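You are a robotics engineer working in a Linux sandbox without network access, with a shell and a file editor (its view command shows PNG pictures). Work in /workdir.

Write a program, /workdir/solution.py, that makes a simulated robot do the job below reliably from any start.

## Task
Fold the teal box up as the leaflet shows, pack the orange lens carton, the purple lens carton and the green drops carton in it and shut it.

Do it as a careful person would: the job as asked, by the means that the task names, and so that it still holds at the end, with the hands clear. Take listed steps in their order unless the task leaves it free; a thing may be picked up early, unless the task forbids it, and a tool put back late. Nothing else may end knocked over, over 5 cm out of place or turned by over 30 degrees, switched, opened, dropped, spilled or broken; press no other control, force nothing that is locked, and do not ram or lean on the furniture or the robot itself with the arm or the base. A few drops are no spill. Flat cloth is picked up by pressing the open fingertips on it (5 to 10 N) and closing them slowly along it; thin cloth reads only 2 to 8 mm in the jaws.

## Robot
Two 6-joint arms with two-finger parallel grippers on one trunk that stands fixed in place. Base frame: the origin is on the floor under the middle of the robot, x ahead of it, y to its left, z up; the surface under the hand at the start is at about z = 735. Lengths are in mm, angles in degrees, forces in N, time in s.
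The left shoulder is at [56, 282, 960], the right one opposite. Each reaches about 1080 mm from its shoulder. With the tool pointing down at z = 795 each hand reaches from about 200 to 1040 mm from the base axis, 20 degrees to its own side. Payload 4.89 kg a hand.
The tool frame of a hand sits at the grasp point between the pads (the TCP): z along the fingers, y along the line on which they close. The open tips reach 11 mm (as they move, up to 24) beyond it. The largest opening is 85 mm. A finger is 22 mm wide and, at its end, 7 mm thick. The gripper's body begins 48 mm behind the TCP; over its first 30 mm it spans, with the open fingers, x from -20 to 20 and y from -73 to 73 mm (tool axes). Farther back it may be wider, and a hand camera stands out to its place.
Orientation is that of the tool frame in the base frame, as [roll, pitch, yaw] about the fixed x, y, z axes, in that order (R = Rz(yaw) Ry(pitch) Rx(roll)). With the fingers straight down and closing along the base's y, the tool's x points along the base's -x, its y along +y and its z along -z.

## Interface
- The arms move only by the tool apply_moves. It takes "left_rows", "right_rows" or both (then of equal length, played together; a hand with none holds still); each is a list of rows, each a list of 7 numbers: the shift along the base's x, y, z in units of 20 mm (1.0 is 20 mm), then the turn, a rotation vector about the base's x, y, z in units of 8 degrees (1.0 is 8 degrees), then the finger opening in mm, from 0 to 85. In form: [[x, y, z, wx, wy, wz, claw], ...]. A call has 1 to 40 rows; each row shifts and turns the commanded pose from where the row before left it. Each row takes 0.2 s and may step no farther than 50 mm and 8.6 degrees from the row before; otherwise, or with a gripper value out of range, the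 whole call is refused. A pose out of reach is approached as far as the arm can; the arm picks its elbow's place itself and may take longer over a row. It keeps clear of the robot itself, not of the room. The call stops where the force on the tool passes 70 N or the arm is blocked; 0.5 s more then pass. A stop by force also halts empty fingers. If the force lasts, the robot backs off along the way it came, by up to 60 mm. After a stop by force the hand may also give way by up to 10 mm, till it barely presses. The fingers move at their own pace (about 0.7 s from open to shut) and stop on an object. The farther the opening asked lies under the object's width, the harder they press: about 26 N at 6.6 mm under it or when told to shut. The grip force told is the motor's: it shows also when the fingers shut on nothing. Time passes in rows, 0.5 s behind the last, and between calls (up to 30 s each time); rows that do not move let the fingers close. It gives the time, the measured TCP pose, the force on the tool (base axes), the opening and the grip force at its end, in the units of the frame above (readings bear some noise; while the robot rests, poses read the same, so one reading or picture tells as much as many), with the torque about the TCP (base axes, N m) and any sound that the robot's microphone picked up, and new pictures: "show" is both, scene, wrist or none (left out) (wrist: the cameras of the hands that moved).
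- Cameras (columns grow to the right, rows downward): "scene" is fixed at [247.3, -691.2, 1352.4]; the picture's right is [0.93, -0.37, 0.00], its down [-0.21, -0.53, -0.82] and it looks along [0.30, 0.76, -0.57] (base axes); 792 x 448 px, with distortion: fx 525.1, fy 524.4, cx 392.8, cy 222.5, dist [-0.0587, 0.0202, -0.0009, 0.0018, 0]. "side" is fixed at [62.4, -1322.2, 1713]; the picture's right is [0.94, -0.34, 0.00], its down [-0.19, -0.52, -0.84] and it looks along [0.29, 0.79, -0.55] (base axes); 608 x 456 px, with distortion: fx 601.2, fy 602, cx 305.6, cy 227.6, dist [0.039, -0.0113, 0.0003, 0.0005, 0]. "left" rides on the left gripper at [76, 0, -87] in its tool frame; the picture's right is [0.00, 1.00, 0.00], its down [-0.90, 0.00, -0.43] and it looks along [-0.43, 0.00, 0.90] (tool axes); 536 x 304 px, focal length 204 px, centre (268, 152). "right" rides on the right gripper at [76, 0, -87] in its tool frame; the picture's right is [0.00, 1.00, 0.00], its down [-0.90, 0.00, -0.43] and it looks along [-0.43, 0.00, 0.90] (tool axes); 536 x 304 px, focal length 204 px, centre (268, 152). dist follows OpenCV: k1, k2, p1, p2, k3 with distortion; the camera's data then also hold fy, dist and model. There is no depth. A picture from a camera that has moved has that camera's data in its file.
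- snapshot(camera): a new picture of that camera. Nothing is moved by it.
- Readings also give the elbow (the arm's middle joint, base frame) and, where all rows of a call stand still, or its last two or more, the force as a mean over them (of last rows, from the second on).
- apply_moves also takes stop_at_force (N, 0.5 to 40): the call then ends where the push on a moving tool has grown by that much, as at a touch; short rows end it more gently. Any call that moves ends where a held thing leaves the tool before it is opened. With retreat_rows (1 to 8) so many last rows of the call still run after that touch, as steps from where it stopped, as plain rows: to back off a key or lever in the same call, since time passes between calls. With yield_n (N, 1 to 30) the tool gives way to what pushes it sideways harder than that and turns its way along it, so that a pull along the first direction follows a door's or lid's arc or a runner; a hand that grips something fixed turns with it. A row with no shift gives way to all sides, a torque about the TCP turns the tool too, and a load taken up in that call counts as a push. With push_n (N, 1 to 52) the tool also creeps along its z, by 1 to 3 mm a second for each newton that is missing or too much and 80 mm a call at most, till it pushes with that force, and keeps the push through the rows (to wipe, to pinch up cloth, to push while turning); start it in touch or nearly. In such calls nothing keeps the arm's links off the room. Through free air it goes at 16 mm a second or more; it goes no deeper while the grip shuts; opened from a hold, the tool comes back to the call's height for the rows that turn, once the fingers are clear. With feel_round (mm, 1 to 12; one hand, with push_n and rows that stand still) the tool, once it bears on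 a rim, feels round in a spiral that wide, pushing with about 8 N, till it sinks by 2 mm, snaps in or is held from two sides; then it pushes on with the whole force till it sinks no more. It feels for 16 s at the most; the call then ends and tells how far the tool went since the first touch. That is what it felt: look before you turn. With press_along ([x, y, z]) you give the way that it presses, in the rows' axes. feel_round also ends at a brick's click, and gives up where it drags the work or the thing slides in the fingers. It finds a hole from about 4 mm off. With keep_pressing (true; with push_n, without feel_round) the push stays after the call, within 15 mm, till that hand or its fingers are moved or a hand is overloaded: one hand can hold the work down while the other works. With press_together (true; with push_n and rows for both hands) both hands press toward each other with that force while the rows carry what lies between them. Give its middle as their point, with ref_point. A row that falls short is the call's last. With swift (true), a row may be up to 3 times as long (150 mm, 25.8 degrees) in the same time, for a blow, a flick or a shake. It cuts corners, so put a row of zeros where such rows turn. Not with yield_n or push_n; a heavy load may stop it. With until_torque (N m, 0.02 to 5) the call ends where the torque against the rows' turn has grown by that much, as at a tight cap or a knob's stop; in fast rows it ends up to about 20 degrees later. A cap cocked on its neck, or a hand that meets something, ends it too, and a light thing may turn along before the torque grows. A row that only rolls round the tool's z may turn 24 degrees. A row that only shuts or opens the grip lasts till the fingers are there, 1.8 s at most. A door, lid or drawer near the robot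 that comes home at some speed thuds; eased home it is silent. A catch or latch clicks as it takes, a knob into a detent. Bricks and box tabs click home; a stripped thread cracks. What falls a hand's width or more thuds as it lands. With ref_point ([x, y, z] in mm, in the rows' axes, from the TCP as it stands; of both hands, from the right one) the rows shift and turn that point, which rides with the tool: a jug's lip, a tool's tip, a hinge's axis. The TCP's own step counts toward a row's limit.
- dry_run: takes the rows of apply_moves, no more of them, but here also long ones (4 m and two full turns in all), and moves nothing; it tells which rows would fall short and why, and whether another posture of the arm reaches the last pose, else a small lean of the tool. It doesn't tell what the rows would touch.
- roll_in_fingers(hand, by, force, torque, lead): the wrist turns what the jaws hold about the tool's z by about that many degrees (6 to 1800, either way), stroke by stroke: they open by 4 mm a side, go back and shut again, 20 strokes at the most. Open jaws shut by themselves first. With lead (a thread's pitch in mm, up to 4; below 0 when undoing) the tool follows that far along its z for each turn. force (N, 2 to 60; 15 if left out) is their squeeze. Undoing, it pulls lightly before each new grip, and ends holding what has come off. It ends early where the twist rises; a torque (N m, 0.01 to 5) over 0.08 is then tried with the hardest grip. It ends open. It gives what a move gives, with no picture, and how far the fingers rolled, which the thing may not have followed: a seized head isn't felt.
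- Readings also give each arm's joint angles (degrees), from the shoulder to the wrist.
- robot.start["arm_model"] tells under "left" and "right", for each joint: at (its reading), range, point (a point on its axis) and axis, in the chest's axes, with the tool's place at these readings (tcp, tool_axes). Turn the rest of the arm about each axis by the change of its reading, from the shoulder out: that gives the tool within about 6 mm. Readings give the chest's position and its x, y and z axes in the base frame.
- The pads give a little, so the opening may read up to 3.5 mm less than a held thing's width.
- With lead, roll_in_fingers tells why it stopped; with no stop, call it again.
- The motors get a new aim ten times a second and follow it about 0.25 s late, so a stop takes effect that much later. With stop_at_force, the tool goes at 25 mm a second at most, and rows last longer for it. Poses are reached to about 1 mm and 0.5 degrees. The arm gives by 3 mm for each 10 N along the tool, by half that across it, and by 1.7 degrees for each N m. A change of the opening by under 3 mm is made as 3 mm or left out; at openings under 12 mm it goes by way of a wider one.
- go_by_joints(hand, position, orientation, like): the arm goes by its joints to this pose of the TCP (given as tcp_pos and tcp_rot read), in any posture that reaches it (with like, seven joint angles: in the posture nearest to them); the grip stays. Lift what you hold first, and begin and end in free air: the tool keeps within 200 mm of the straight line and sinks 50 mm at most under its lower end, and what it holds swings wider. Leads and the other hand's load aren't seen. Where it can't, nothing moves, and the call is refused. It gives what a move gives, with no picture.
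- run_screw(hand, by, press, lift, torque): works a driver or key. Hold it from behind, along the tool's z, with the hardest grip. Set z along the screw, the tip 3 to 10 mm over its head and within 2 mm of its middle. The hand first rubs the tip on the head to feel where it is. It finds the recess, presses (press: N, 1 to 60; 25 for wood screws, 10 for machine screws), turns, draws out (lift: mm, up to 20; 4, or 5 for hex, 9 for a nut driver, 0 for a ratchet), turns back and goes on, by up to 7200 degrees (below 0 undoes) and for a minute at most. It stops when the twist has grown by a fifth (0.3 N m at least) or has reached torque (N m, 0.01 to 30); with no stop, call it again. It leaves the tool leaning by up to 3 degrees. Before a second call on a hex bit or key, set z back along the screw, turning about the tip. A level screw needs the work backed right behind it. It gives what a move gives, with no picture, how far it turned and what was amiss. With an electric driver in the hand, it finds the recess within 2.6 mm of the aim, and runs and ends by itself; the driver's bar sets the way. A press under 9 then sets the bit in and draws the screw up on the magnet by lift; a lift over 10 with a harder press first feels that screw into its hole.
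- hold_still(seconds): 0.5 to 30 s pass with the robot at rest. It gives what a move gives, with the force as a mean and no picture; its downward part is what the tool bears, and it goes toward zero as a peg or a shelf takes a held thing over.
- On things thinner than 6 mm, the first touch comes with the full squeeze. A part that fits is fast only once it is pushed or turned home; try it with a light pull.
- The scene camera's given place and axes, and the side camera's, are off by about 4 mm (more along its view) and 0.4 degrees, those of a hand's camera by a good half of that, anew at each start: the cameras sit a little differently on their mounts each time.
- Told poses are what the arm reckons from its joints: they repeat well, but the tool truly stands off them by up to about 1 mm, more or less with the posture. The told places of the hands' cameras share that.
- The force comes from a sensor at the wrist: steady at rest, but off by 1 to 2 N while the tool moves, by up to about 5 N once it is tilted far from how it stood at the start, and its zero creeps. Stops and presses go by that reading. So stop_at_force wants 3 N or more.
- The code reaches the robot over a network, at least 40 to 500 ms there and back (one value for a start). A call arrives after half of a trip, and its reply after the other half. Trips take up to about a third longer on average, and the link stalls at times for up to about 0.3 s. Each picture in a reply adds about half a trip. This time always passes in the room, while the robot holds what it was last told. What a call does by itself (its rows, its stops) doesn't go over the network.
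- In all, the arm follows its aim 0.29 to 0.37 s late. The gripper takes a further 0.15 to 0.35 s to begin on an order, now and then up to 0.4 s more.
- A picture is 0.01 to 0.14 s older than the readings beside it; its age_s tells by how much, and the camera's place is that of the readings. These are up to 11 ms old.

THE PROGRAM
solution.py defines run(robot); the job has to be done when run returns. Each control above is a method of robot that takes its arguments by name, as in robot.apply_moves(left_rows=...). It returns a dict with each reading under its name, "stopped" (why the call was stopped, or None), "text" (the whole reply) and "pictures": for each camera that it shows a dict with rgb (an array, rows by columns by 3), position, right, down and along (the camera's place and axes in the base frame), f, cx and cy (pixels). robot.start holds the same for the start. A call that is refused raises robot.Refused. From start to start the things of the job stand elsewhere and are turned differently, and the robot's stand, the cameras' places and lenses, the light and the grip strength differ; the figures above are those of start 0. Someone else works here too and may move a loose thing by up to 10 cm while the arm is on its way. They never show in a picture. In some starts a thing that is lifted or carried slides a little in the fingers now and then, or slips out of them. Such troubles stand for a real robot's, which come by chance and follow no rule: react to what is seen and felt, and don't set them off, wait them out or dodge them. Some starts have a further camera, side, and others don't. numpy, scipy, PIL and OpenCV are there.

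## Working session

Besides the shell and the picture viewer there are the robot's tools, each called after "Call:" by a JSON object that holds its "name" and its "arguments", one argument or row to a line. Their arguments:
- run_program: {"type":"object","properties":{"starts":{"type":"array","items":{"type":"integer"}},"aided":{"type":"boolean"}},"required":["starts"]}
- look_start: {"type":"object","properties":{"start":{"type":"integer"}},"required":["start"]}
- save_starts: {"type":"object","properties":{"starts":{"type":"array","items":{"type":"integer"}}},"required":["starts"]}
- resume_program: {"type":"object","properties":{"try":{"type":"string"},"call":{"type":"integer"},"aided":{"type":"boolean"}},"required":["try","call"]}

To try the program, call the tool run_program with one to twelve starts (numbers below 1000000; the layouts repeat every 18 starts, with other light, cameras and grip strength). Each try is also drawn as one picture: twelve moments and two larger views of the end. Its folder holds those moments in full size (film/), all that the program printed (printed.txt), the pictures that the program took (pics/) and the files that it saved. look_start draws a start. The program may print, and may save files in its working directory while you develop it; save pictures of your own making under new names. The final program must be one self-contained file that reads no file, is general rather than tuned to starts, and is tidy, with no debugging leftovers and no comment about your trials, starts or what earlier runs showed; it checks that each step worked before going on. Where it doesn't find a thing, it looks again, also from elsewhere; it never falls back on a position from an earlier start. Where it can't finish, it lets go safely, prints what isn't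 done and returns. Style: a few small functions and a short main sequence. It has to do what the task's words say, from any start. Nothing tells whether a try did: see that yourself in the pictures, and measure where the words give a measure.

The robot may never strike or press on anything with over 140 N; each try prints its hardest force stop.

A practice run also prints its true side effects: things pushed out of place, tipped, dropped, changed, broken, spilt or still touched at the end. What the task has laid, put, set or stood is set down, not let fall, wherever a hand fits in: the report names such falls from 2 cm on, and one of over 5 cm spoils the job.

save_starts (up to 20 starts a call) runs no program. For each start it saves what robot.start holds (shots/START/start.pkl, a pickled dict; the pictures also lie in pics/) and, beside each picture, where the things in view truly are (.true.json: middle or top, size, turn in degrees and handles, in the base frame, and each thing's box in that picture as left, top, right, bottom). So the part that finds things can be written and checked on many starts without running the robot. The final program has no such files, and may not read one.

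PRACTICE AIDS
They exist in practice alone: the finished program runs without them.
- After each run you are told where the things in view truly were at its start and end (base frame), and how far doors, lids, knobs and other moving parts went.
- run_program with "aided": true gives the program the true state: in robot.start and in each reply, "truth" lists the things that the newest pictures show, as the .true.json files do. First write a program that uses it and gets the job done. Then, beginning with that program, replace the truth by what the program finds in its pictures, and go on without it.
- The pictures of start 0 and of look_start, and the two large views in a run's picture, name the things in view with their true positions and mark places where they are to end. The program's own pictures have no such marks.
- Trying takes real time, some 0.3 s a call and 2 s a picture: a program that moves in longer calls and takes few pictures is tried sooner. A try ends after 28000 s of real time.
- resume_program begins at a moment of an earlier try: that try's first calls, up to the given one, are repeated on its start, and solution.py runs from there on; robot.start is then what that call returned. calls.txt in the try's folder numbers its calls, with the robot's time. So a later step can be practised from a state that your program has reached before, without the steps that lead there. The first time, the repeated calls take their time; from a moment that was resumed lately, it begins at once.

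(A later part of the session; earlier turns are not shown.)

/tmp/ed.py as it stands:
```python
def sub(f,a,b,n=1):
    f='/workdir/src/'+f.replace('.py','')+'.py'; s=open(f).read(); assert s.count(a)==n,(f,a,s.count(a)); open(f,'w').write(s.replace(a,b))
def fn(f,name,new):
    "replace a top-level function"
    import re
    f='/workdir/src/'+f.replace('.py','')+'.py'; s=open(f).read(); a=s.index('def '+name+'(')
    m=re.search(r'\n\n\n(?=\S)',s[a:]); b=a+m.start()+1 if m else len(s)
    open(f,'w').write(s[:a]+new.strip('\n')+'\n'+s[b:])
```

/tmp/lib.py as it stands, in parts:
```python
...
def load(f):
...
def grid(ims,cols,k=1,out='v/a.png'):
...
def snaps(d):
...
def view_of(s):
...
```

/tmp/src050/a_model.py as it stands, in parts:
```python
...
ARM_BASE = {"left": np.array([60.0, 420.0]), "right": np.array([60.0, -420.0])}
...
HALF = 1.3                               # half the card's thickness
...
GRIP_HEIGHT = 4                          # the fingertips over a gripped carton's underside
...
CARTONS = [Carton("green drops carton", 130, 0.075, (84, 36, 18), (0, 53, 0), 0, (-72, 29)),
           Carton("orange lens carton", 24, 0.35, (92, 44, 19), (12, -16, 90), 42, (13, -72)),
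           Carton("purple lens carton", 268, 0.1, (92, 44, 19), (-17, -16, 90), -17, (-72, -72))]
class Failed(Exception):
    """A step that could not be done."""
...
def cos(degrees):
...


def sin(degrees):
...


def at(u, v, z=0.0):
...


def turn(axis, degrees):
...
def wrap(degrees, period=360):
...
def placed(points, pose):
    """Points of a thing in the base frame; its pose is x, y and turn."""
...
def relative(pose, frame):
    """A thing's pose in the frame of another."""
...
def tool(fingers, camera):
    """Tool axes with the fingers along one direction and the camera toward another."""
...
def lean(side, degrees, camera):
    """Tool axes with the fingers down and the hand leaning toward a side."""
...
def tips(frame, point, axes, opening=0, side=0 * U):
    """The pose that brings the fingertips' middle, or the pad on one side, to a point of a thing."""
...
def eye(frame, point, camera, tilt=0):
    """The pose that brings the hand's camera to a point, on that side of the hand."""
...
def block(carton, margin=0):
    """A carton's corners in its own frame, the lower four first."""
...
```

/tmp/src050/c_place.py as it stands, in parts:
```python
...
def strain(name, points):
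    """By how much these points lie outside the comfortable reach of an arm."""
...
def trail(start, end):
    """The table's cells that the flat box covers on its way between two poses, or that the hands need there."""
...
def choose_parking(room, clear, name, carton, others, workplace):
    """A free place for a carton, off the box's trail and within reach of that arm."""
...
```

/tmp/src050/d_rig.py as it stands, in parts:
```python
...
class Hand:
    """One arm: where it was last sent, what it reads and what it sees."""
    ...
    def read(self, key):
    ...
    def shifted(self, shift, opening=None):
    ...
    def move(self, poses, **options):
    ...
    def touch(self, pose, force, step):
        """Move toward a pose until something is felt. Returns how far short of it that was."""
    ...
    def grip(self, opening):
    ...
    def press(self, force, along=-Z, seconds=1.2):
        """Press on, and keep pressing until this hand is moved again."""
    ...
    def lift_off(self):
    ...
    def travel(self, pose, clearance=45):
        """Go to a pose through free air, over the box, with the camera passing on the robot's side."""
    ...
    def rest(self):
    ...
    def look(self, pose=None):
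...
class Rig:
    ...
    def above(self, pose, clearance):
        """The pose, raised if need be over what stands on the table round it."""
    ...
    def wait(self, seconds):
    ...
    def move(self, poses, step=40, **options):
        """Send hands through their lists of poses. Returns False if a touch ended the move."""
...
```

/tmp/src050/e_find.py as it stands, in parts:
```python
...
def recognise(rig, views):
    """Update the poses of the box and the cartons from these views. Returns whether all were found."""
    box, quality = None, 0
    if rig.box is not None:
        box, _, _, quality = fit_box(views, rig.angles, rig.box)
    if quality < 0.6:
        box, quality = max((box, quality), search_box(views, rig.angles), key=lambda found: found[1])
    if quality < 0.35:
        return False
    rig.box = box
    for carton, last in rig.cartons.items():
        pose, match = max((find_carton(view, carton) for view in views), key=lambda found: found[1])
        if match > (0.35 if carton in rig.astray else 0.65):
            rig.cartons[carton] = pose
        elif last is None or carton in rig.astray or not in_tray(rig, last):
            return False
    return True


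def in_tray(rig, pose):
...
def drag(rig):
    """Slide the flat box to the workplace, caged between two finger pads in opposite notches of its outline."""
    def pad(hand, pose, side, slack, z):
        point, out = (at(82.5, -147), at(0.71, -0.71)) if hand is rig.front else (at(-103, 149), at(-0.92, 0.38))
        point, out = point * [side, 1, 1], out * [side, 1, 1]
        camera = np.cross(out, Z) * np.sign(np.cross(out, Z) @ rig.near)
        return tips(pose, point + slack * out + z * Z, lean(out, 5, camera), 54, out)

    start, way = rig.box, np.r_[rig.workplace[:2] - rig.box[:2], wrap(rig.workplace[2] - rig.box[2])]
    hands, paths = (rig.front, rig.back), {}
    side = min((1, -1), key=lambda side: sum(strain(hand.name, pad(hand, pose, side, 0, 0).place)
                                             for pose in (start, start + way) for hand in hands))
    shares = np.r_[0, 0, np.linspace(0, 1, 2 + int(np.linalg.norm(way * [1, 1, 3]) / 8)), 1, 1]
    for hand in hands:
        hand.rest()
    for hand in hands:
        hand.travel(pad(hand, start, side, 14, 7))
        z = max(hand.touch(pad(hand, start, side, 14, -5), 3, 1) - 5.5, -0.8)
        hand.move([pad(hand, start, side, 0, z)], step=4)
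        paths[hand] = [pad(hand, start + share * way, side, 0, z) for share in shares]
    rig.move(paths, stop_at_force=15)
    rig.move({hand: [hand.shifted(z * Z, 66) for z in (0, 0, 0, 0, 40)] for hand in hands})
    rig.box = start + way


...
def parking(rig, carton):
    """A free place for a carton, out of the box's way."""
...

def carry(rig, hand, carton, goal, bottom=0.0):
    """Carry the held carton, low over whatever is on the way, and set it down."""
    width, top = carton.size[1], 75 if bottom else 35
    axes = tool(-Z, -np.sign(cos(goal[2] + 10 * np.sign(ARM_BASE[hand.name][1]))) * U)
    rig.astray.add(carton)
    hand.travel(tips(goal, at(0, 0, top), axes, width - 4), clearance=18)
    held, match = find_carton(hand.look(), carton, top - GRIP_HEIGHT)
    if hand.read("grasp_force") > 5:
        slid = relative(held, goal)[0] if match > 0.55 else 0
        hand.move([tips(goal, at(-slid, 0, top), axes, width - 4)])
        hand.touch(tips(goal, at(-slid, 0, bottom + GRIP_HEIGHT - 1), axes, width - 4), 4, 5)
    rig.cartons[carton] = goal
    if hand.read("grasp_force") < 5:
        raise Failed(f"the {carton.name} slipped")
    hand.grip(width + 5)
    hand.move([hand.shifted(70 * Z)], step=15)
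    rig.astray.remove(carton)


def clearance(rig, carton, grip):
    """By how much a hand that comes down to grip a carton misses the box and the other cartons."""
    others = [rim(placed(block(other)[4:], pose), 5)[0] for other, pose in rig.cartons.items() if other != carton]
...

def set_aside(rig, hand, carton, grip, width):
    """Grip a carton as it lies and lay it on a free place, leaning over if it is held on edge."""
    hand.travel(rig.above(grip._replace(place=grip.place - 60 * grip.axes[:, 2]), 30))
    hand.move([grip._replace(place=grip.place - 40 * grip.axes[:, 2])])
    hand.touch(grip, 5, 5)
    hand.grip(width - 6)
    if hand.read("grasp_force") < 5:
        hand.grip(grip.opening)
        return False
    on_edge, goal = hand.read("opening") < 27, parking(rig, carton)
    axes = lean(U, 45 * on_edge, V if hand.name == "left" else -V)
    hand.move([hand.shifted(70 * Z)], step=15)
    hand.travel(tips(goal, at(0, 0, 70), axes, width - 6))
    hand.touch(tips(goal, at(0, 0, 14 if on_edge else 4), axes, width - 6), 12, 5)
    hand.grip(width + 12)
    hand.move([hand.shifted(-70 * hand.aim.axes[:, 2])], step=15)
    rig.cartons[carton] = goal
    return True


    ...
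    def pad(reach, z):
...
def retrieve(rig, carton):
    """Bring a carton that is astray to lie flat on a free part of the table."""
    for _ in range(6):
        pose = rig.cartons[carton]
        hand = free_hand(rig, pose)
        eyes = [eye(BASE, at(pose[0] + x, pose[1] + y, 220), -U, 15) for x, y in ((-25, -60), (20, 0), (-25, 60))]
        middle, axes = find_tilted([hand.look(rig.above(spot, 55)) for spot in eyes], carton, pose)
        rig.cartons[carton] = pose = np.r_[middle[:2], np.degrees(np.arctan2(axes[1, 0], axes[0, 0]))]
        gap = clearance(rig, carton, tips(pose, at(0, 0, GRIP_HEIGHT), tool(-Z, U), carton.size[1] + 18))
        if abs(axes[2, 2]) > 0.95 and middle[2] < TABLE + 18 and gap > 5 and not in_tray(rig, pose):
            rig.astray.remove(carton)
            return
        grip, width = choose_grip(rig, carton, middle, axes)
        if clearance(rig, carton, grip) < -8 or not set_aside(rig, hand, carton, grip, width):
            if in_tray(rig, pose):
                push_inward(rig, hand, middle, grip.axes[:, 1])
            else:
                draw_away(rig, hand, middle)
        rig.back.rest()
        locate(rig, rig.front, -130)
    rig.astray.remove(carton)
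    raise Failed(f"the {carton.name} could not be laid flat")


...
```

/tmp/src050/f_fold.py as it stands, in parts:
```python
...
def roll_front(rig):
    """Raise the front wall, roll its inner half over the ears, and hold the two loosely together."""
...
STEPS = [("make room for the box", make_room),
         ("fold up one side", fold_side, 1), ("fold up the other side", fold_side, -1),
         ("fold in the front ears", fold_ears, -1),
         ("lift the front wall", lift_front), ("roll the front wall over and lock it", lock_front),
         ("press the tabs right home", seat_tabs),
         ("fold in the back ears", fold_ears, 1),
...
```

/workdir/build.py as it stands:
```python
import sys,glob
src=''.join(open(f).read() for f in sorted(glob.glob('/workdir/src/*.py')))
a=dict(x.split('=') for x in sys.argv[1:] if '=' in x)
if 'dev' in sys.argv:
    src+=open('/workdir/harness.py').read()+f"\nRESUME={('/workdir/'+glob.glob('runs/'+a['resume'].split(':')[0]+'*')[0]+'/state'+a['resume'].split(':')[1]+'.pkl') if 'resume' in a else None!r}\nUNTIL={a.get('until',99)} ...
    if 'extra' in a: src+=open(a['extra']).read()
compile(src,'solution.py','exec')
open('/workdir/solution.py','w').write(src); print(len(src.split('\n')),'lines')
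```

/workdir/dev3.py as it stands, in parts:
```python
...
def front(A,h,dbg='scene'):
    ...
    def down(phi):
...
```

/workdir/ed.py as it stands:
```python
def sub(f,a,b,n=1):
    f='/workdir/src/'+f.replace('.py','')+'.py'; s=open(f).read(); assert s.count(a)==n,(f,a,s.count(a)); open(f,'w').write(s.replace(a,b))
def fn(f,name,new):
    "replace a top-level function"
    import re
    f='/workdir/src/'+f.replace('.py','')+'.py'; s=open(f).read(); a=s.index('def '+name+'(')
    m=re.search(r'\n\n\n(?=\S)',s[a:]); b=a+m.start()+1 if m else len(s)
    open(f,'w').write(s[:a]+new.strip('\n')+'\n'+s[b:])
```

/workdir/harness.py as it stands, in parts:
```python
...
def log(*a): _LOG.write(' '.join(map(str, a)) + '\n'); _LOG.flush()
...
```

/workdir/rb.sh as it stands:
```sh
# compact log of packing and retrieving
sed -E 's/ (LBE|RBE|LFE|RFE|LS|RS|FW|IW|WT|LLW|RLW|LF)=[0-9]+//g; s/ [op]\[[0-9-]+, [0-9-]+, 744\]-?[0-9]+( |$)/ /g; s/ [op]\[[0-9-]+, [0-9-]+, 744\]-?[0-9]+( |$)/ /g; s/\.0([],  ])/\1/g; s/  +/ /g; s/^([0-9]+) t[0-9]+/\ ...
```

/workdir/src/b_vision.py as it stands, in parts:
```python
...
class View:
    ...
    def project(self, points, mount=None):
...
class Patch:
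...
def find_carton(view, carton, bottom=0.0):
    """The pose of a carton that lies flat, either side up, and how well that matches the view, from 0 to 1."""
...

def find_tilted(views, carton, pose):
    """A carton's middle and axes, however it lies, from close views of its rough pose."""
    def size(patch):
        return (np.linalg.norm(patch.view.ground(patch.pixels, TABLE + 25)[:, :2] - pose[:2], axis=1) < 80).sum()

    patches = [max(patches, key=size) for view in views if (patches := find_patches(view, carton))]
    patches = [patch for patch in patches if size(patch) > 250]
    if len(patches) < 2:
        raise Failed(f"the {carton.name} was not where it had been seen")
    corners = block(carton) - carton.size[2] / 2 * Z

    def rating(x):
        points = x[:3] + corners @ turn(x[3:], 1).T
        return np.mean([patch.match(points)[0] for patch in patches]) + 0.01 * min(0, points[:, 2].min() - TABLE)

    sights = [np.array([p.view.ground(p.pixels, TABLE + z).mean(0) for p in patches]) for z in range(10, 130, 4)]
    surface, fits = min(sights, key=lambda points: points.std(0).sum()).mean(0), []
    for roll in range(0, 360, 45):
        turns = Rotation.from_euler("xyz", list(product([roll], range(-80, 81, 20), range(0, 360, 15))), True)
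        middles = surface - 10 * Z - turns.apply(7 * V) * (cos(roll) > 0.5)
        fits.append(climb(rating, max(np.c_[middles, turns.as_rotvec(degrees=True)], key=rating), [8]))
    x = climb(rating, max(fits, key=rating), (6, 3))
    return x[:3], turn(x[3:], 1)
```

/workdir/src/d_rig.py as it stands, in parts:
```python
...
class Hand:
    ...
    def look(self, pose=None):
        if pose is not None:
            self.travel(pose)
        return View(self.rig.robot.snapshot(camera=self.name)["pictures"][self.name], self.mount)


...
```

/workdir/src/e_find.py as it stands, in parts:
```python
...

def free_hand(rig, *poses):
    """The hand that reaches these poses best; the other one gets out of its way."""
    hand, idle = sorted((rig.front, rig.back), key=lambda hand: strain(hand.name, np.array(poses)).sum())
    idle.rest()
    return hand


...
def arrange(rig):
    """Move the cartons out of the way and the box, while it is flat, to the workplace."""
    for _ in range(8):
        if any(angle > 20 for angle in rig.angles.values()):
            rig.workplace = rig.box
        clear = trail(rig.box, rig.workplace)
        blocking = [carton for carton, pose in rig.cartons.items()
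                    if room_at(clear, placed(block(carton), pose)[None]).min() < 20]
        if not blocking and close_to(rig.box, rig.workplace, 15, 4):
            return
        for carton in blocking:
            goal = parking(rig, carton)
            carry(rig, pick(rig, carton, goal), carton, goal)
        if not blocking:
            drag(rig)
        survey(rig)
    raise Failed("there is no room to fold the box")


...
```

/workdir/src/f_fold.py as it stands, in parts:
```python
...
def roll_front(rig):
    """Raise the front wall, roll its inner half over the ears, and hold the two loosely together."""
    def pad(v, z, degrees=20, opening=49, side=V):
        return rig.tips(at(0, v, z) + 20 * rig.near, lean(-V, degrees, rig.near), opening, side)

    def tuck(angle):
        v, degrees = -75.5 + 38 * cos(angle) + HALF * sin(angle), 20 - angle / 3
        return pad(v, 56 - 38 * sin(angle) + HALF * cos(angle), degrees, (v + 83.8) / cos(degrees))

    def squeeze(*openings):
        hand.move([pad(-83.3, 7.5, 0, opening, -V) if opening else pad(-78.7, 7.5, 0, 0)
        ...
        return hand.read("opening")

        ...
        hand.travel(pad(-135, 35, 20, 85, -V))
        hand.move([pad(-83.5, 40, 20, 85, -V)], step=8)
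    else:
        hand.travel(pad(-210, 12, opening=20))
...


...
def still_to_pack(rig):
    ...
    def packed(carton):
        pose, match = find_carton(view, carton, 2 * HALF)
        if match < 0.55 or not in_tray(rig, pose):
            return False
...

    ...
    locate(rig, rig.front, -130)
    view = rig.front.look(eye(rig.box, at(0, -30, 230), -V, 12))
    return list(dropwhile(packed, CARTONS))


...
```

```bash
cd /workdir; cat > /tmp/t1.py <<'EOF'
exec(open('/tmp/lib.py').read())
ims=[]
for d,call,k,bt in (('050_start38',333,'o',0),('050_start46',393,'p',0),('047_start26',274,'o',0),('050_start52',68,'o',0),('050_start45',407,'o',2.6),('050_start46',407,'g',2.6)):
    for s in snaps('runs/'+d):
        if s['call']==call:
            v=view_of(s); c=[c for c in CARTONS if c.name[0]==k][0]
            shown = np.clip(v.chroma / c.chroma - 0.5, 0, 1) * (abs(wrap(v.hue - c.hue)) < 22)
            im=load(s['file'])['rgb']
            p,m=find_carton(v,c,bt); print(s['call'],p,m,s['cartons'])
            a=im.copy(); b=np.repeat((shown*255).astype(np.uint8)[...,None],3,2); b[v.dark&(shown<.5)]=(0,0,120)
            px=v.project(placed(block(c)+bt*Z,p)); cv2.polylines(b,[np.int32(px[4:])],True,(255,0,0))
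            r=np.s_[0:304,90:450]
            ims+= [a[r],b[r]]
grid(ims,4,0.9)
EOF
python3 /tmp/t1.py
```

```text
333 [ 499.9 -164.8   90.7] 0.88954115 {'o': array([ 501, -154,  744,   91]), 'p': array([ 400, -392,  744,   90]), 'g': array([ 466,   28,  747, -179])}
393 [ 465.3 -185.3  270.1] 0.77408445 {'o': array([508, -63, 747,  89]), 'p': array([ 466, -175,  744,  -90]), 'g': array([466,   7, 747,   0])}
274 [717.1 -29.2  90.4] 0.4867762 {'o': array([716,   6, 744,  90]), 'p': array([ 716, -235,  744,   90]), 'g': array([ 715, -113,  744,   90])}
68 [ 403.5 -368.    89.7] 0.60386276 {'o': array([ 406, -389,  744,   90]), 'p': array([ 514, -317,  744,   73]), 'g': array([755, -59, 744, -90])}
407 [509.2 -51.   88. ] 0.62068534 {'o': array([509, -51, 747,  88]), 'p': array([450, -51, 747, -90]), 'g': array([466,  18, 747,   0])}
407 [465.   10.4 179.6] 0.6323887 {'o': array([510, -63, 747,  89]), 'p': array([449, -63, 747,  90]), 'g': array([466,   8, 747,   0])}
```

View /workdir/v/a.png

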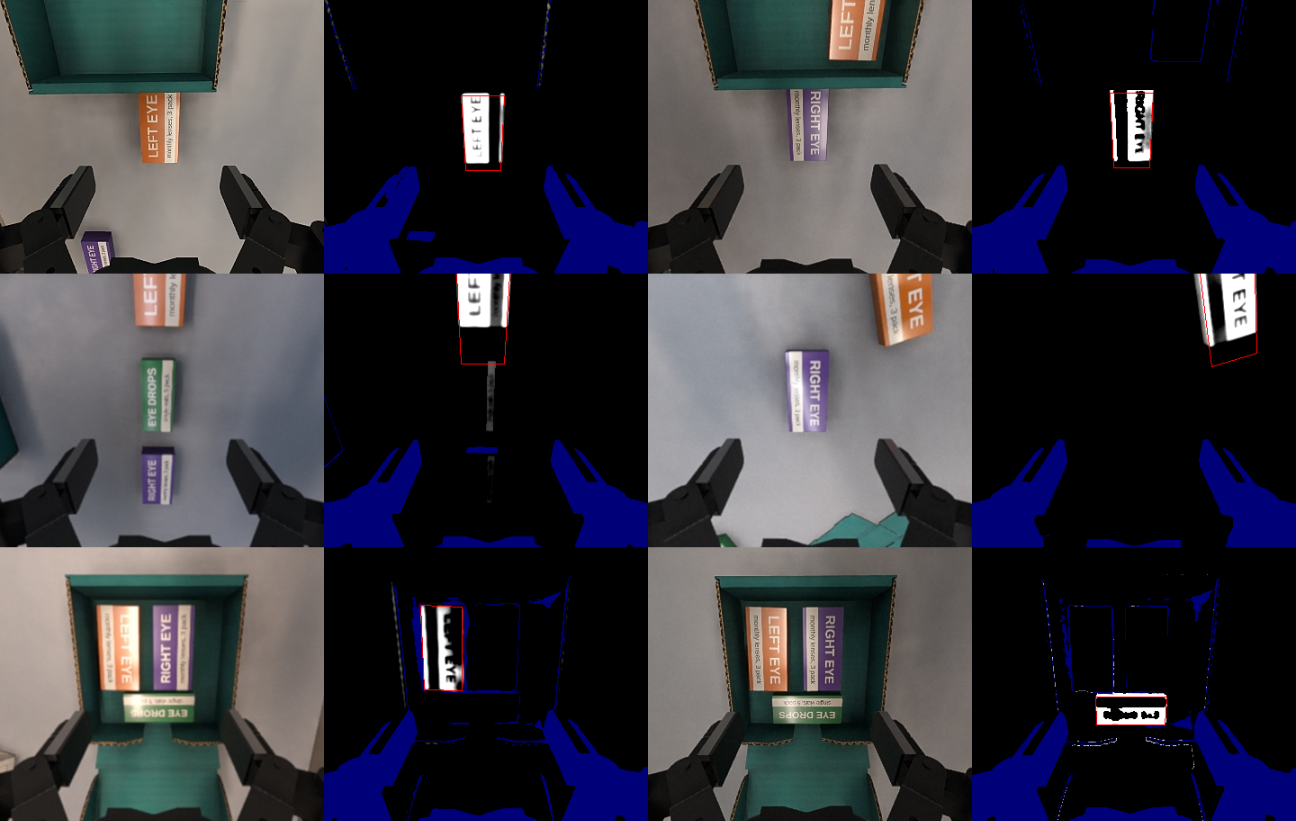

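```bash
cd /workdir; cat > /tmp/t3.py <<'EOF'
exec(open('/tmp/lib.py').read())
for d in sorted(glob.glob('runs/050_*')+glob.glob('runs/047_*')):
    try: S=snaps(d)
    except Exception as e: continue
    S=[s for s in S if s['who'] in('still_to_pack','inspect','pack','put_in') and s['cartons'].get('o',[0,0,0])[2]==747]
    for s in S[-1:]:
        v=view_of(s); im=load(s['file'])['rgb']; t=s['cartons']['o']; out=[]
        for lo,hi in ((0.12,0.34),(0.42,0.98)):
            top=placed(block(CARTONS[1])[4:]+2.6*Z,np.r_[t[:2],t[3]])
            P=np.array([top[0]+a*(top[1]-top[0])+b*(top[3]-top[0]) for a in np.linspace(.05,.95,20) for b in np.linspace(lo,hi,10)])
            px=np.rint(v.project(P)).astype(int); c=v.chroma[px[:,1],px[:,0]]
            out.append(f'{np.median(im[px[:,1],px[:,0]],0).astype(int)} chroma {np.round(100*np.percentile(c,[25,50,75]))} hue {np.median(v.hue[px[:,1],px[:,0]]):.0f}')
        print(d[5:],'label',out[0],'| top',out[1])
EOF
python3 /tmp/t3.py
```

```text
050_start37 label [169 164 159] chroma [12. 14. 17.] hue 43 | top [202 159 142] chroma [42. 52. 63.] hue 23
050_start38 label [254 238 215] chroma [ 8. 10. 13.] hue 61 | top [189 119  80] chroma [51. 64. 71.] hue 22
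050_start43 label [218 206 190] chroma [ 3.  9. 13.] hue 44 | top [166 113  83] chroma [52. 62. 71.] hue 22
050_start45 label [237 208 184] chroma [10. 11. 12.] hue 40 | top [253 202 169] chroma [15. 29. 54.] hue 31
050_start46 label [173 158 143] chroma [12. 13. 15.] hue 34 | top [190 128  95] chroma [53. 64. 76.] hue 21
050_start48 label [254 243 228] chroma [ 6. 11. 16.] hue 50 | top [201 136 101] chroma [45. 62. 74.] hue 21
050_start51 label [223 205 189] chroma [12. 13. 15.] hue 39 | top [249 198 169] chroma [16. 41. 55.] hue 24
050_start52 label [191 183 178] chroma [10. 11. 13.] hue 39 | top [223 171 153] chroma [37. 51. 63.] hue 20
```

```bash
cd /workdir; cat > /tmp/e2.py <<'EOF'
exec(open('/workdir/ed.py').read())
sub('d_rig','''        if pose is not None:
            self.travel(pose)
''','''        if pose is not None:
            with suppress(OutOfReach):
                self.travel(pose)
''')
sub('e_find','rig.move(paths, stop_at_force=15)','rig.move(paths, stop_at_force=30)')
fn('e_find','set_aside','''
def set_aside(rig, hand, carton, grip, width, on_end):
    """Grip a carton as it lies and lay it on a free place, leaning over if it stands on an edge or an end."""
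    hand.travel(rig.above(grip._replace(place=grip.place - 60 * grip.axes[:, 2]), 30))
    hand.move([grip._replace(place=grip.place - 40 * grip.axes[:, 2])])
    hand.touch(grip, 5, 5)
    hand.grip(width - 6)
    if hand.read("grasp_force") < 5:
        hand.grip(grip.opening)
        return False
    standing, goal = on_end or hand.read("opening") < 27, parking(rig, carton)
    out = np.sign(ARM_BASE[hand.name][1]) * U
    axes = lean(out, 45 * standing, -out if on_end else V)
    hand.move([hand.shifted(70 * Z)], step=15)
    hand.travel(tips(goal, at(0, 0, 70), axes, width - 6))
    hand.touch(tips(goal, at(0, 0, 14 if standing else 4), axes, width - 6), 12, 5)
    hand.grip(width + 12)
    hand.move([hand.shifted(-70 * hand.aim.axes[:, 2])], step=15)
    rig.cartons[carton] = goal
    return True
''')
sub('e_find','not set_aside(rig, hand, carton, grip, width):','not set_aside(rig, hand, carton, grip, width, abs(axes[2, 0]) > 0.85):')
fn('e_find','carry','''
def carry(rig, hand, carton, goal, bottom=0.0):
    """Carry the held carton, low over whatever is on the way, and set it down."""
    width, top = carton.size[1], 75 if bottom else 35
    axes = tool(-Z, -np.sign(cos(goal[2] + 10 * np.sign(ARM_BASE[hand.name][1]))) * U)
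    rig.astray.add(carton)
    rig.cartons[carton] = goal
    hand.travel(tips(goal, at(0, 0, top), axes, width - 4), clearance=18)
    held, match = find_carton(hand.look(), carton, top - GRIP_HEIGHT)
    if hand.read("grasp_force") > 5:
        slid = relative(held, goal)[0] if match > 0.55 and abs(relative(held, goal)[1]) < 8 else 0
        hand.move([tips(goal, at(-slid, 0, top), axes, width - 4)])
        if hand.touch(tips(goal, at(-slid, 0, bottom + GRIP_HEIGHT - 1), axes, width - 4), 4, 5) > 25 and bottom:
            carry(rig, hand, carton, parking(rig, carton))
            raise Failed(f"the {carton.name} did not go in")
    if hand.read("grasp_force") < 5:
        raise Failed(f"the {carton.name} slipped")
    hand.grip(width + 5)
    hand.move([hand.shifted(70 * Z)], step=15)
    rig.astray.remove(carton)
''')
sub('f_fold','''        pose, match = find_carton(view, carton, 2 * HALF)
        if match < 0.55 or not in_tray(rig, pose):''','''        pose, match = best_sighting(views, carton, 2 * HALF)
        if match < 0.45 or not in_tray(rig, pose):''')
sub('f_fold','''    view = rig.front.look(eye(rig.box, at(0, -30, 230), -V, 12))
''','''    views = [rig.front.look(eye(rig.box, spot, -V, 12)) for spot in (at(-25, -40, 230), at(25, -10, 230))]
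''')
sub('e_find','''max((find_carton(view, carton) for view in views), key=lambda found: found[1])''','best_sighting(views, carton)')
sub('b_vision','''def find_tilted(''','''def best_sighting(views, carton, bottom=0.0):
    return max((find_carton(view, carton, bottom) for view in views), key=lambda found: found[1])


def find_tilted(''')
EOF
python3 /tmp/e2.py; grep -n "def parking" -A6 src/e_find.py | head -8
cat > /tmp/t4.py <<'EOF'
exec(open('/tmp/lib.py').read())
from multiprocessing import Pool
jobs=[]
for d in sorted(glob.glob('runs/050_*')):
    S=snaps(d); by={s['call']:i for i,s in enumerate(S)}; last=None; T={}; seen=set()
    for l in open(d+'/log.txt'):
        if ' SNAP ' in l and 'scene' not in l:
            last=int(l.split()[0])
            for m in re.findall(r' ([opg])\[(-?\d+), (-?\d+), (\d+)\](-?\d+)(?:\^(\d+))?',l): T[m[0]]=np.array([int(x or 0) for x in m[1:]])
        m=re.search(r'find_tilted \[([^]]*)\]',l)
        if m:
            p=np.array(m[1].split(),float); k=min(T,key=lambda k:np.linalg.norm(T[k][:3]-p))
            key=(k,tuple(T[k][:3]//15))
            if key in seen or (T[k][2]==744 and T[k][4]<5): continue
            seen.add(key); jobs.append((d,S[by[last]-2:by[last]+1],k,T[k].copy(),p))
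def do(j):
    d,ss,k,t,old=j; c=[c for c in CARTONS if c.name[0]==k][0]
    try: p,A=find_tilted([view_of(s) for s in ss],c,np.r_[old[:2],0])
    except Failed as e: return f'{d[5:]} {k} {t} FAILED'
    return f"{d[9:]} {ss[-1]['call']} {k} {t} old {np.linalg.norm(old-t[:3]):.1f} new {np.linalg.norm(p-t[:3]):.1f} tilt {np.degrees(np.arccos(A[2,2])):.0f}"
print(len(jobs))
for r in Pool(2).map(do,jobs): print(r)
EOF
time python3 /tmp/t4.py
```

```text
103:def parking(rig, carton):
104-    """A free place for a carton, out of the box's way."""
105-    pose, others = rig.cartons[carton], [other for key, other in rig.cartons.items() if key != carton]
106-    name = min((rig.front, rig.back), key=lambda hand: strain(hand.name, pose)).name
107-    return choose_parking(rig.room, trail(rig.box, rig.workplace), name, pose, others, rig.workplace)
108-
109-
30
start36 307 g [504 -23 780  88  90] old 2.1 new 2.0 tilt 90
start36 327 g [ 726 -161  777  -90   90] old 1.6 new 1.6 tilt 90
start36 462 g [483  26 747 179 180] old 2.6 new 2.6 tilt 176
start37 433 o [ 550  -92  773 -106   37] old 1.7 new 1.7 tilt 38
start38 356 o [509 -41 747 -90   0] old 1.8 new 1.7 tilt 1
start38 371 o [484 -42 747 -89   0] old 2.1 new 1.9 tilt 1
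start38 476 p [448 -43 747 -90   0] old 0.5 new 0.6 tilt 2
start38 514 o [510 -41 747 -90   0] old 1.0 new 0.4 tilt 1
start39 286 g [412 -67 747   0 180] old 1.4 new 1.3 tilt 174
start39 301 g [412 -49 747   0 180] old 1.7 new 1.8 tilt 179
start39 327 g [ 403 -378  744  160  180] old 1.4 new 1.4 tilt 179
start39 356 g [ 416   16  747 -179  180] old 2.1 new 2.1 tilt 177
start40 299 g [609 -85 744   3 180] old 1.8 new 1.8 tilt 180
start40 328 g [ 448 -102  747   -1  180] old 0.9 new 0.9 tilt 175
start40 445 o [ 566 -174  771 -177   38] old 0.7 new 0.6 tilt 38
start40 477 g [ 472 -102  747   -3  180] old 1.7 new 1.7 tilt 175
start40 496 g [696 -50 744 180 180] old 1.7 new 1.7 tilt 179
start40 545 g [715 -49 744   0 180] old 1.9 new 1.9 tilt 180
start45 298 g [576 -31 773 166  49] old 1.4 new 1.3 tilt 49
start46 299 g [ 489   -2  747 -177    0] old 1.2 new 1.2 tilt 6
start46 414 p [449 -63 747  90   0] old 1.6 new 1.7 tilt 1
start48 332 g [547 -27 779  12  62] old 1.4 new 1.4 tilt 62
start48 502 p [473 -42 747 -91   0] old 17.8 new 1.9 tilt 1
start48 542 p [483 -42 747 -92   0] old 2.2 new 2.2 tilt 3
start51 314 o [577 -64 772  12  37] old 1.6 new 1.5 tilt 37
start51 365 o [ 506  -26  747 -101    0] old 1.7 new 2.2 tilt 5
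start51 380 o [481 -22 747 -99   0] old 2.4 new 2.0 tilt 3
start51 577 o [477 -21 747  80   0] old 1.8 new 1.6 tilt 1
start52 534 p [ 489  -63  775 -104   40] old 2.0 new 2.0 tilt 41
start53 298 g [ 703   63  747 -178    0] old 1.3 new 1.4 tilt 3
real	1m53.765s
user	3m35.317s
sys	0m0.424s
```

```bash
cd /workdir; cat > /tmp/e3.py <<'EOF'
exec(open('/workdir/ed.py').read())
fn('e_find','free_hand','''
def by_reach(rig, *poses):
    """The two hands, the one that reaches these poses better first."""
    return sorted((rig.front, rig.back), key=lambda hand: strain(hand.name, np.array(poses)).sum())


def free_hand(rig, *poses):
    """The hand that reaches these poses best; the other one gets out of its way."""
    hand, idle = by_reach(rig, *poses)
    idle.rest()
    return hand
''')
fn('e_find','parking','''
def parking(rig, hand, carton):
    """A free place for a carton, out of the box's way."""
    pose, others = rig.cartons[carton], [other for key, other in rig.cartons.items() if key != carton]
    return choose_parking(rig.room, trail(rig.box, rig.workplace), hand.name, pose, others, rig.workplace)
''')
sub('e_find','carry(rig, hand, carton, parking(rig, carton))','carry(rig, hand, carton, parking(rig, hand, carton))')
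sub('e_find','< 27, parking(rig, carton)','< 27, parking(rig, hand, carton)')
sub('e_find','goal = parking(rig, carton)','goal = parking(rig, by_reach(rig, rig.cartons[carton])[0], carton)')
EOF
python3 /tmp/e3.py; python3 build.py; python3 mock.py | tail -3
cat > dev2.py <<'EOF'

LIMIT = 620
WATCH = ('lock_front',)
def lock_front(rig):
    holder, presser = rig.front, rig.back
    axes, top = lean(cos(25) * V - sin(25) * rig.near, 50, rig.near), at(0, -77, 56) - 50 * rig.near
    ahead = turn(Z, rig.box[2]) @ V
    if roll_front(rig):
        presser.lift_off()
        presser.move([rig.tips(top + at(0, 100, 25), axes), rig.tips(top + 20 * Z, axes)], step=20)
        presser.touch(rig.tips(top - 6 * Z, axes), 5, 10)
        presser.press(45)
        rig.wait(1)
        for shift in (-2, 4, -2):
            holder.move([holder.shifted(shift * ahead)] * 3)
        holder.move([holder.shifted(0, 0)] * 4)
        holder.move([holder.shifted(-3 * Z, 0)] * 4)
        presser.press(52)
    holder.move([holder.shifted(0, 14)] * 8)
    raise RuntimeError('stop')
STEPS[5] = ('lock', lock_front)
EOF
python3 build.py dev resume=050_start37:168 extra=dev2.py
```

```text
1252 lines
The box is folded, packed and shut.
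t 824.1999999999992
1364 lines
```

Call:
{"name": "resume_program", "arguments": {
  "try": "050_start37",
  "call": 168,
  "aided": true
}}

```text
start 37: the program ran to its end; ended at 534 s after 22 calls; force stops 0; side effects: parcel roll is still touched; parcel inner is still touched; picture: runs/051_start37/film.png
truly, at the start (base frame, mm): teal box middle [454.0, 60.0, 736.0], turned 33.0 degrees; orange lens carton middle [705.0, -192.0, 744.0], turned 29.0 degrees; teal box inside top [453.0, 61.0, 738.0], turned 33.0 degrees; purple lens carton middle [427.0, -228.0, 744.0], turned -87.0 degrees; green drops carton middle [545.0, -234.0, 744.0], turned 116.0 degrees; teal box right side middle [541.0, 116.0, 736.0], turned to -0.0 degrees (shut 90.0, open 0.0); teal box right front ear middle [598.0, 25.0, 736.0], turned to -0.0 degrees (shut 90.0, open 0.0); teal box front wall middle [512.0, -31.0, 736.0], turned to -0.0 degrees (shut 90.0, open 0.0); teal box right back ear middle [482.0, 206.0, 736.0], turned to 0.0 degrees (shut 90.0, open 0.0); teal box wall top middle [528.0, -56.0, 736.0], turned to -0.0 degrees (shut 90.0, open 0.0); teal box back wall middle [395.0, 151.0, 736.0], turned to -0.0 degrees (shut 90.0, open 0.0); teal box inner wall middle [544.0, -81.0, 736.0], turned to -0.0 degrees (shut 90.0, open 0.0); teal box left side middle [367.0, 4.0, 736.0], turned to -0.0 degrees (shut 90.0, open 0.0); teal box left front ear middle [425.0, -86.0, 736.0], turned to -0.0 degrees (shut 90.0, open 0.0); teal box right lid wing middle [416.0, 290.0, 736.0], turned to 0.0 degrees (shut 90.0, open 0.0); teal box left back ear middle [309.0, 95.0, 736.0], turned to 0.0 degrees (shut 90.0, open 0.0)
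truly, at the end (base frame, mm): teal box middle [499.0, -29.0, 738.0], turned 1.0 degrees; orange lens carton middle [765.0, -283.0, 744.0], turned 90.0 degrees; teal box inside top [499.0, -27.0, 739.0], turned 1.0 degrees; purple lens carton middle [415.0, -390.0, 744.0], turned 90.0 degrees; green drops carton middle [536.0, -389.0, 744.0], turned -90.0 degrees; teal box front wall middle [499.0, -111.0, 763.0], turned to 90.4 degrees (shut 90.0, open 0.0); teal box inner wall middle [499.0, -104.0, 763.0], turned to 86.5 degrees (shut 90.0, open 0.0); teal box left front ear middle [452.0, -108.0, 763.0], turned to 89.9 degrees (shut 90.0, open 0.0); teal box wall top middle [499.0, -108.0, 789.0], turned to 94.0 degrees (shut 90.0, open 0.0); teal box right front ear middle [547.0, -107.0, 763.0], turned to 89.9 degrees (shut 90.0, open 0.0); teal box right side middle [575.0, -29.0, 764.0], turned to 89.7 degrees (shut 90.0, open 0.0); teal box left side middle [422.0, -30.0, 764.0], turned to 89.7 degrees (shut 90.0, open 0.0); teal box right back ear middle [577.0, 79.0, 766.0], turned to -5.7 degrees (shut 90.0, open 0.0); teal box back wall middle [498.0, 79.0, 739.0], turned to -1.2 degrees (shut 90.0, open 0.0); teal box left back ear middle [418.0, 77.0, 766.0], turned to -5.2 degrees (shut 90.0, open 0.0); teal box right lid wing middle [589.0, 186.0, 738.0], turned to 0.0 degrees (shut 90.0, open 0.0)
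truly, parts that move: teal box right side turns from 90 (shut) to 0 (open) degrees: -0 at the start, -0 to 143.1 on the way, 89.7 at the end; teal box right front ear turns from 90 (shut) to 0 (open) degrees: -0 at the start, -18.7 to 151 on the way, 89.9 at the end; teal box front wall turns from 90 (shut) to 0 (open) degrees: -0 at the start, -0 to 90.5 on the way, 90.4 at the end; teal box right back ear turns from 90 (shut) to 0 (open) degrees: 0 at the start, -18.7 to 0.1 on the way, -5.7 at the end; teal box wall top turns from 90 (shut) to 0 (open) degrees: -0 at the start, -0.1 to 94 on the way, 94 at the end; teal box back wall turns from 90 (shut) to 0 (open) degrees: -0 at the start, -1.2 to 1 on the way, -1.2 at the end; teal box inner wall turns from 90 (shut) to 0 (open) degrees: -0 at the start, -0 to 124.8 on the way, 86.5 at the end; teal box left side turns from 90 (shut) to 0 (open) degrees: -0 at the start, -0 to 143 on the way, 89.7 at the end
EXCEPTION 
    step(rig, *arguments)
    ~~~~^^^^^^^^^^^^^^^^^
  File "solution.py", line 1362, in lock_front
    raise RuntimeError('stop')
RuntimeError: stop
```

```bash
cd /workdir; grep -v "^ *File\|^    [a-z~]" runs/051_start37/log.txt | sed -E 's/ [opg]\[[0-9-]+, [0-9-]+, 744\]-?[0-9]+//g; s/ (LBE|RBE|LFE|RFE|LS|RS)=-?[0-9]+//g; s/\.0([],  ])/\1/g; s/  +/ /g' | tail -32 | cut -c1-150
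```

```text
176 t500 squeeze:1045 r[-20.3 -73.4 3.7] F[2.7 4.3 0.7] g17.6 e6.5 LEFT
177 t503 squeeze:1045 r[-20.5 -77.5 7. ] F[-0. 6.4 0.4] g9.2/29 e1.3 
178 t506 squeeze:1045 r[-20.4 -77.6 8. ] F[0. 3.7 0.8] g9.2/8 e0.9 
179 t507 lift_off<lock_front:1351 l[-2.1 51. 22. ] F[-1.9 -2.9 -0.5] g0.0/30 e14.2 
180 t510 lock_front:1352 l[ 49.4 -77.1 76. ] F[-1.9 -3. 0.3] g0.0/30 e0.5 
 > [496, -29, 737] 1 FW=90 IW=120 WT=60
181 t512 touch<lock_front:1353 l[ 49.6 -78.2 64.4] F[-1.6 -4.8 1.5] g0.0/30 e14.4 TOUCH
 > [496, -29, 737] 1 FW=90 IW=119 WT=60
182 t514 press<lock_front:1354 l[ 51. -78.6 59.4] F[-11.7 -1.5 44.1] g0.0/30 e5.7 heard: click, click
 > [496, -29, 738] 1 FW=90 IW=100 WT=81
183 wait l[ 51.3 -78.8 59.3] F[-10.9 -1.8 43.8] g0.0/30 e5.8 | r[-19.1 -78.5 8.2] F[3.9 0.4 0.5] g9.2/8 e1.1
184 t517 lock_front:1357 r[-19. -79.7 8.4] F[4. 2. 0.6] g9.5/8 e1.5 
 > [496, -30, 738] 1 FW=90 IW=98 WT=82
185 t518 lock_front:1357 r[-18.9 -77.3 8.1] F[ 5.2 -2.5 0.4] g9.5/8 e1.6 
 > [498, -28, 738] 0 FW=90 IW=97 WT=84
186 t520 lock_front:1357 r[-18.9 -78.4 8. ] F[4.2 0.9 0.6] g9.5/8 e1.2 
 > [498, -29, 738] 1 FW=90 IW=96 WT=84
187 t526 lock_front:1358 r[-18.6 -78.8 7.8] F[5.3 0.3 0.4] g9.2/8 e1.5 
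 > [498, -29, 738] 1 FW=90 IW=94 WT=87
188 t528 lock_front:1359 r[-18.7 -78.6 7.5] F[ 4.3 -1.3 4.7] g9.2/8 e3.3 
 > [498, -29, 737] 1 FW=90 IW=92 WT=88
189 t530 press<lock_front:1360 l[ 51.9 -78.6 58.3] F[-10.5 -1.8 52.2] g0.0/30 e7 
 > [498, -29, 738] 1 FW=90 IW=90 WT=91
190 t534 lock_front:1361 r[-18.7 -78.5 7.2] F[0.3 0.4 0.1] g14 e2.9 
 > [499, -29, 738] 1 FW=90 IW=86 WT=94
Traceback (most recent call last):
RuntimeError: stop

### EXCEPTION 
RuntimeError: stop
```

```bash
cd /workdir; for d in 047_start22 046_start21 046_start26; do echo == $d; awk '/===== 5/{f=1} /===== 7/{f=0} f' runs/$d/log.txt | grep -A4 "touch<lock" | sed -E 's/ [opg]\[[0-9-]+, [0-9-]+, 744\]-?[0-9]+//g; s/ (LBE|RBE|LFE|RFE|LS|RS)=-?[0-9]+//g; s/\.0([],  ])/\1/g; s/  +/ /g' | grep -v "travel\|lift_off\|^--" | head -14 | cut -c1-130; done; grep -h "heard" runs/050_*/log.txt runs/047_*/log.txt | sed -E 's/^[0-9]+ (t[0-9]+ )?([a-z_<]+).*heard/\2 heard/' | sort | uniq -c
```

```text
== 047_start22
164 t491 touch<lock_front:892 l[ 50.3 -77.5 65.7] F[ 2.1 -2.6 1.4] g0.0/34 e15.7 TOUCH
165 t493 press<lock_front:893 l[ 51. -78.6 60.9] F[-5.6 1.5 41.7] g0.0/34 e5.4 
166 t499 lock_front:895 r[-18.9 -78.1 78.7] F[ 0.4 -0.2 -0.2] g23.8 e1.3 heard: click, click
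== 046_start21
189 t574 touch<lock_front:878 l[ 51. -77.9 65. ] F[-0.7 -4. 1.5] g0.0/25 e15 TOUCH
190 t576 press<lock_front:879 l[ 51. -77.6 60.6] F[-4. -1.4 26.1] g0.0/26 e4.6 
191 t581 lock_front:881 r[-19.9 -78.6 78. ] F[ 0.3 -0.8 0.4] g24.1 e0.3 heard: click, click
== 046_start26
191 t573 touch<lock_front:878 l[ 49.9 -77.9 64.6] F[-2.9 1.7 2.7] g0.0/33 e14.7 TOUCH
192 t575 press<lock_front:879 l[ 50.9 -78.7 61.7] F[-7.7 1.9 28.5] g0.0/33 e3.4 
193 t579 lock_front:881 r[-20.4 -78.7 77.5] F[-0.1 0. -0.6] g24.5 e0.6 
225 t670 touch<lock_front:878 l[ 50.5 -77.6 64.2] F[-3.4 3.6 2.4] g0.0/35 e14.2 TOUCH
226 t672 press<lock_front:879 l[ 50.5 -77.6 61.2] F[-8.9 3.6 29.8] g0.0/35 e3.4 
227 t676 lock_front:881 r[-19.4 -78.4 78.1] F[ 0.1 -0.3 -0.3] g24.5 e0.5 
259 t765 touch<lock_front:878 l[ 49.9 -77.9 64.4] F[-3.1 2.9 2.3] g0.0/33 e14.5 TOUCH
260 t768 press<lock_front:879 l[ 50.4 -78.2 61.2] F[-9. 4. 29.1] g0.0/33 e3.6 
261 t772 lock_front:881 r[-19.3 -78.9 78.9] F[-0.2 -0.5 0. ] g24.5 e1.3 
293 t864 touch<lock_front:878 l[ 49.9 -77.7 64.5] F[-2.6 2.2 3. ] g0.0/32 e14.5 TOUCH
294 t866 press<lock_front:879 l[ 50.3 -77.3 61.2] F[-10.1 3.3 30.5] g0.0/32 e3.8 
295 t870 lock_front:881 r[-19.1 -78.8 78.6] F[-0.1 -0.3 -0.2] g24.5 e1.2 
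327 t962 touch<lock_front:878 l[ 49.9 -76.7 62.4] F[-3.5 3. 1.7] g0.0/32 e12.5 TOUCH
328 t964 press<lock_front:879 l[ 50.6 -77.1 61.2] F[-9.1 3.7 29.8] g0.0/32 e1.7 
      1 lock_front heard: click, click
     22 press<lock_front heard: click, click
      1 travel<carry heard: thud
```

```bash
cd /workdir; cat > /tmp/e4.py <<'EOF'
exec(open('/workdir/ed.py').read())
sub('f_fold','''        hand.move([pad(-83.5, 40, 20, 85, -V)], step=8)
''','''        hand.move([pad(-83.5, 40, 20, opening, -V) for opening in range(85, 48, -3)], step=8)
''')
sub('f_fold','at(0, -77, 56) - 50 * rig.near','at(0, -77.5, 56) - 50 * rig.near')
sub('f_fold','presser.press(45)','presser.press(52)')
EOF
python3 /tmp/e4.py
cat > dev2.py <<'EOF'

LIMIT = 900
_press, N = Hand.press, [0]
def press(self, force, *a, **k):
    if force == 52:
        N[0] += 1
        if N[0] < 3: force = 12
    _press(self, force, *a, **k)
Hand.press = press
EOF
python3 build.py dev resume=050_start37:168 until=7 extra=dev2.py
```

```text
1352 lines
```

Call:
{"name": "resume_program", "arguments": {
  "try": "050_start37",
  "call": 168,
  "aided": true
}}

```text
start 37: the program ran to its end; ended at 546 s after 27 calls; force stops 0; side effects: none; picture: runs/052_start37/film.png
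truly, at the start (base frame, mm): teal box middle [454.0, 60.0, 736.0], turned 33.0 degrees; orange lens carton middle [705.0, -192.0, 744.0], turned 29.0 degrees; teal box inside top [453.0, 61.0, 738.0], turned 33.0 degrees; purple lens carton middle [427.0, -228.0, 744.0], turned -87.0 degrees; green drops carton middle [545.0, -234.0, 744.0], turned 116.0 degrees; teal box right side middle [541.0, 116.0, 736.0], turned to -0.0 degrees (shut 90.0, open 0.0); teal box right front ear middle [598.0, 25.0, 736.0], turned to -0.0 degrees (shut 90.0, open 0.0); teal box front wall middle [512.0, -31.0, 736.0], turned to -0.0 degrees (shut 90.0, open 0.0); teal box right back ear middle [482.0, 206.0, 736.0], turned to 0.0 degrees (shut 90.0, open 0.0); teal box wall top middle [528.0, -56.0, 736.0], turned to -0.0 degrees (shut 90.0, open 0.0); teal box back wall middle [395.0, 151.0, 736.0], turned to -0.0 degrees (shut 90.0, open 0.0); teal box inner wall middle [544.0, -81.0, 736.0], turned to -0.0 degrees (shut 90.0, open 0.0); teal box left side middle [367.0, 4.0, 736.0], turned to -0.0 degrees (shut 90.0, open 0.0); teal box left front ear middle [425.0, -86.0, 736.0], turned to -0.0 degrees (shut 90.0, open 0.0); teal box right lid wing middle [416.0, 290.0, 736.0], turned to 0.0 degrees (shut 90.0, open 0.0); teal box left back ear middle [309.0, 95.0, 736.0], turned to 0.0 degrees (shut 90.0, open 0.0)
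truly, at the end (base frame, mm): teal box middle [493.0, -19.0, 737.0], turned 3.0 degrees; orange lens carton middle [765.0, -283.0, 744.0], turned 90.0 degrees; teal box inside top [492.0, -18.0, 738.0], turned 3.0 degrees; purple lens carton middle [415.0, -390.0, 744.0], turned 90.0 degrees; green drops carton middle [536.0, -389.0, 744.0], turned -90.0 degrees; teal box inner wall middle [498.0, -112.0, 793.0], turned to 73.4 degrees (shut 90.0, open 0.0); teal box wall top middle [499.0, -136.0, 780.0], turned to 35.5 degrees (shut 90.0, open 0.0); teal box front wall middle [498.0, -118.0, 757.0], turned to 48.8 degrees (shut 90.0, open 0.0); teal box right front ear middle [547.0, -95.0, 766.0], turned to 88.4 degrees (shut 90.0, open 0.0); teal box left front ear middle [447.0, -101.0, 766.0], turned to 88.3 degrees (shut 90.0, open 0.0); teal box right side middle [572.0, -15.0, 763.0], turned to 84.3 degrees (shut 90.0, open 0.0); teal box left side middle [413.0, -24.0, 763.0], turned to 84.1 degrees (shut 90.0, open 0.0); teal box back wall middle [486.0, 89.0, 737.0], turned to -0.0 degrees (shut 90.0, open 0.0); teal box right back ear middle [568.0, 93.0, 763.0], turned to -5.7 degrees (shut 90.0, open 0.0); teal box left back ear middle [405.0, 83.0, 763.0], turned to -5.2 degrees (shut 90.0, open 0.0); teal box lid middle [481.0, 192.0, 736.0], turned to 0.0 degrees (shut 90.0, open 0.0)
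truly, parts that move: teal box right side turns from 90 (shut) to 0 (open) degrees: -0 at the start, -0 to 90.3 on the way, 84.3 at the end; teal box right front ear turns from 90 (shut) to 0 (open) degrees: -0 at the start, -0 to 90.8 on the way, 88.4 at the end; teal box front wall turns from 90 (shut) to 0 (open) degrees: -0 at the start, -0 to 90.5 on the way, 48.8 at the end; teal box right back ear turns from 90 (shut) to 0 (open) degrees: 0 at the start, -5.7 to 0 on the way, -5.7 at the end; teal box wall top turns from 90 (shut) to 0 (open) degrees: -0 at the start, -0 to 60.7 on the way, 35.5 at the end; teal box back wall turns from 90 (shut) to 0 (open) degrees: -0 at the start, -0.4 to 0.8 on the way, -0 at the end; teal box inner wall turns from 90 (shut) to 0 (open) degrees: -0 at the start, -0 to 124.7 on the way, 73.4 at the end; teal box left side turns from 90 (shut) to 0 (open) degrees: -0 at the start, -0 to 90.3 on the way, 84.1 at the end
```

```bash
cd /workdir; cat runs/052_start37/log.txt | sed -E 's/ [opg]\[[0-9-]+, [0-9-]+, 744\]-?[0-9]+//g; s/ (LBE|RBE|LFE|RFE|LS|RS)=-?[0-9]+//g; s/\.0([],  ])/\1/g; s/  +/ /g' | grep -v "travel<\|lift_off<\|survey\|withdraw\|SNAP left\|<pin" | cut -c1-130
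```

```text
===== 5 roll the front wall over and lock it state 168
170 t486 roll_front:1055 r[-19.2 -79.1 73.3] F[-0.4 -0.1 3. ] g49.1 e1.2 
171 t488 roll_front:1055 r[-18.9 -63.8 56.1] F[-0.8 0. 4.1] g49.1 e1.5 
172 t493 roll_front:1058 r[-19.1 -66.9 26.7] F[2.1 1.3 0.1] g30.1/6 e3.9 LEFT
173 t494 roll_front:1058 r[-19.2 -67.2 26.4] F[1.6 1.8 1.4] g28.8 e3.5 LEFT
174 t496 roll_front:1058 r[-19.3 -69. 25.1] F[1.1 4.1 4.7] g28.8 e1.6 
175 t498 roll_front:1059 r[-19.7 -69.5 6.2] F[0.6 4.4 0.1] g28.8 e0.9 
176 t500 squeeze:1045 r[-20.4 -72.9 3.9] F[3. 1.5 0.8] g18.4/5 e6.7 LEFT
177 t502 squeeze:1045 r[-20.8 -75.8 6.9] F[2.8 2.3 0.2] g13.1 e2.9 LEFT
178 t504 squeeze:1045 r[-21. -77.6 6.4] F[-2.2 6. 0.7] g9.2/25 e1.7 
179 t507 squeeze:1045 r[-20.2 -77.6 6.9] F[0.5 4. 0.6] g9.2/8 e0.9 
181 t512 lock_front:1074 l[ 50. -77.3 76.2] F[-1.9 -3.1 0.2] g0.0/29 e0.3 
182 t513 touch<lock_front:1075 l[ 50.3 -77.9 64.4] F[-1.4 -4.3 0.8] g0.0/30 e14.4 TOUCH
183 t515 press<lock_front:1076 l[ 50.7 -78.3 62.9] F[-2.9 -5.4 11. ] g0.0/30 e1.7 
184 t520 lock_front:1078 r[-20.2 -78.6 77.4] F[-0.2 0.2 0.5] g23.9 e0.7 
188 SNAP right [493, -20, 736] 3 FW=52 IW=73 WT=35
===== 6 press the tabs right home state 188
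191 SNAP right [493, -20, 736] 3 FW=52 IW=73 WT=35
 fit_box [494.1 -34.4 3.1] q0.52 1.9s
===== end 195
```

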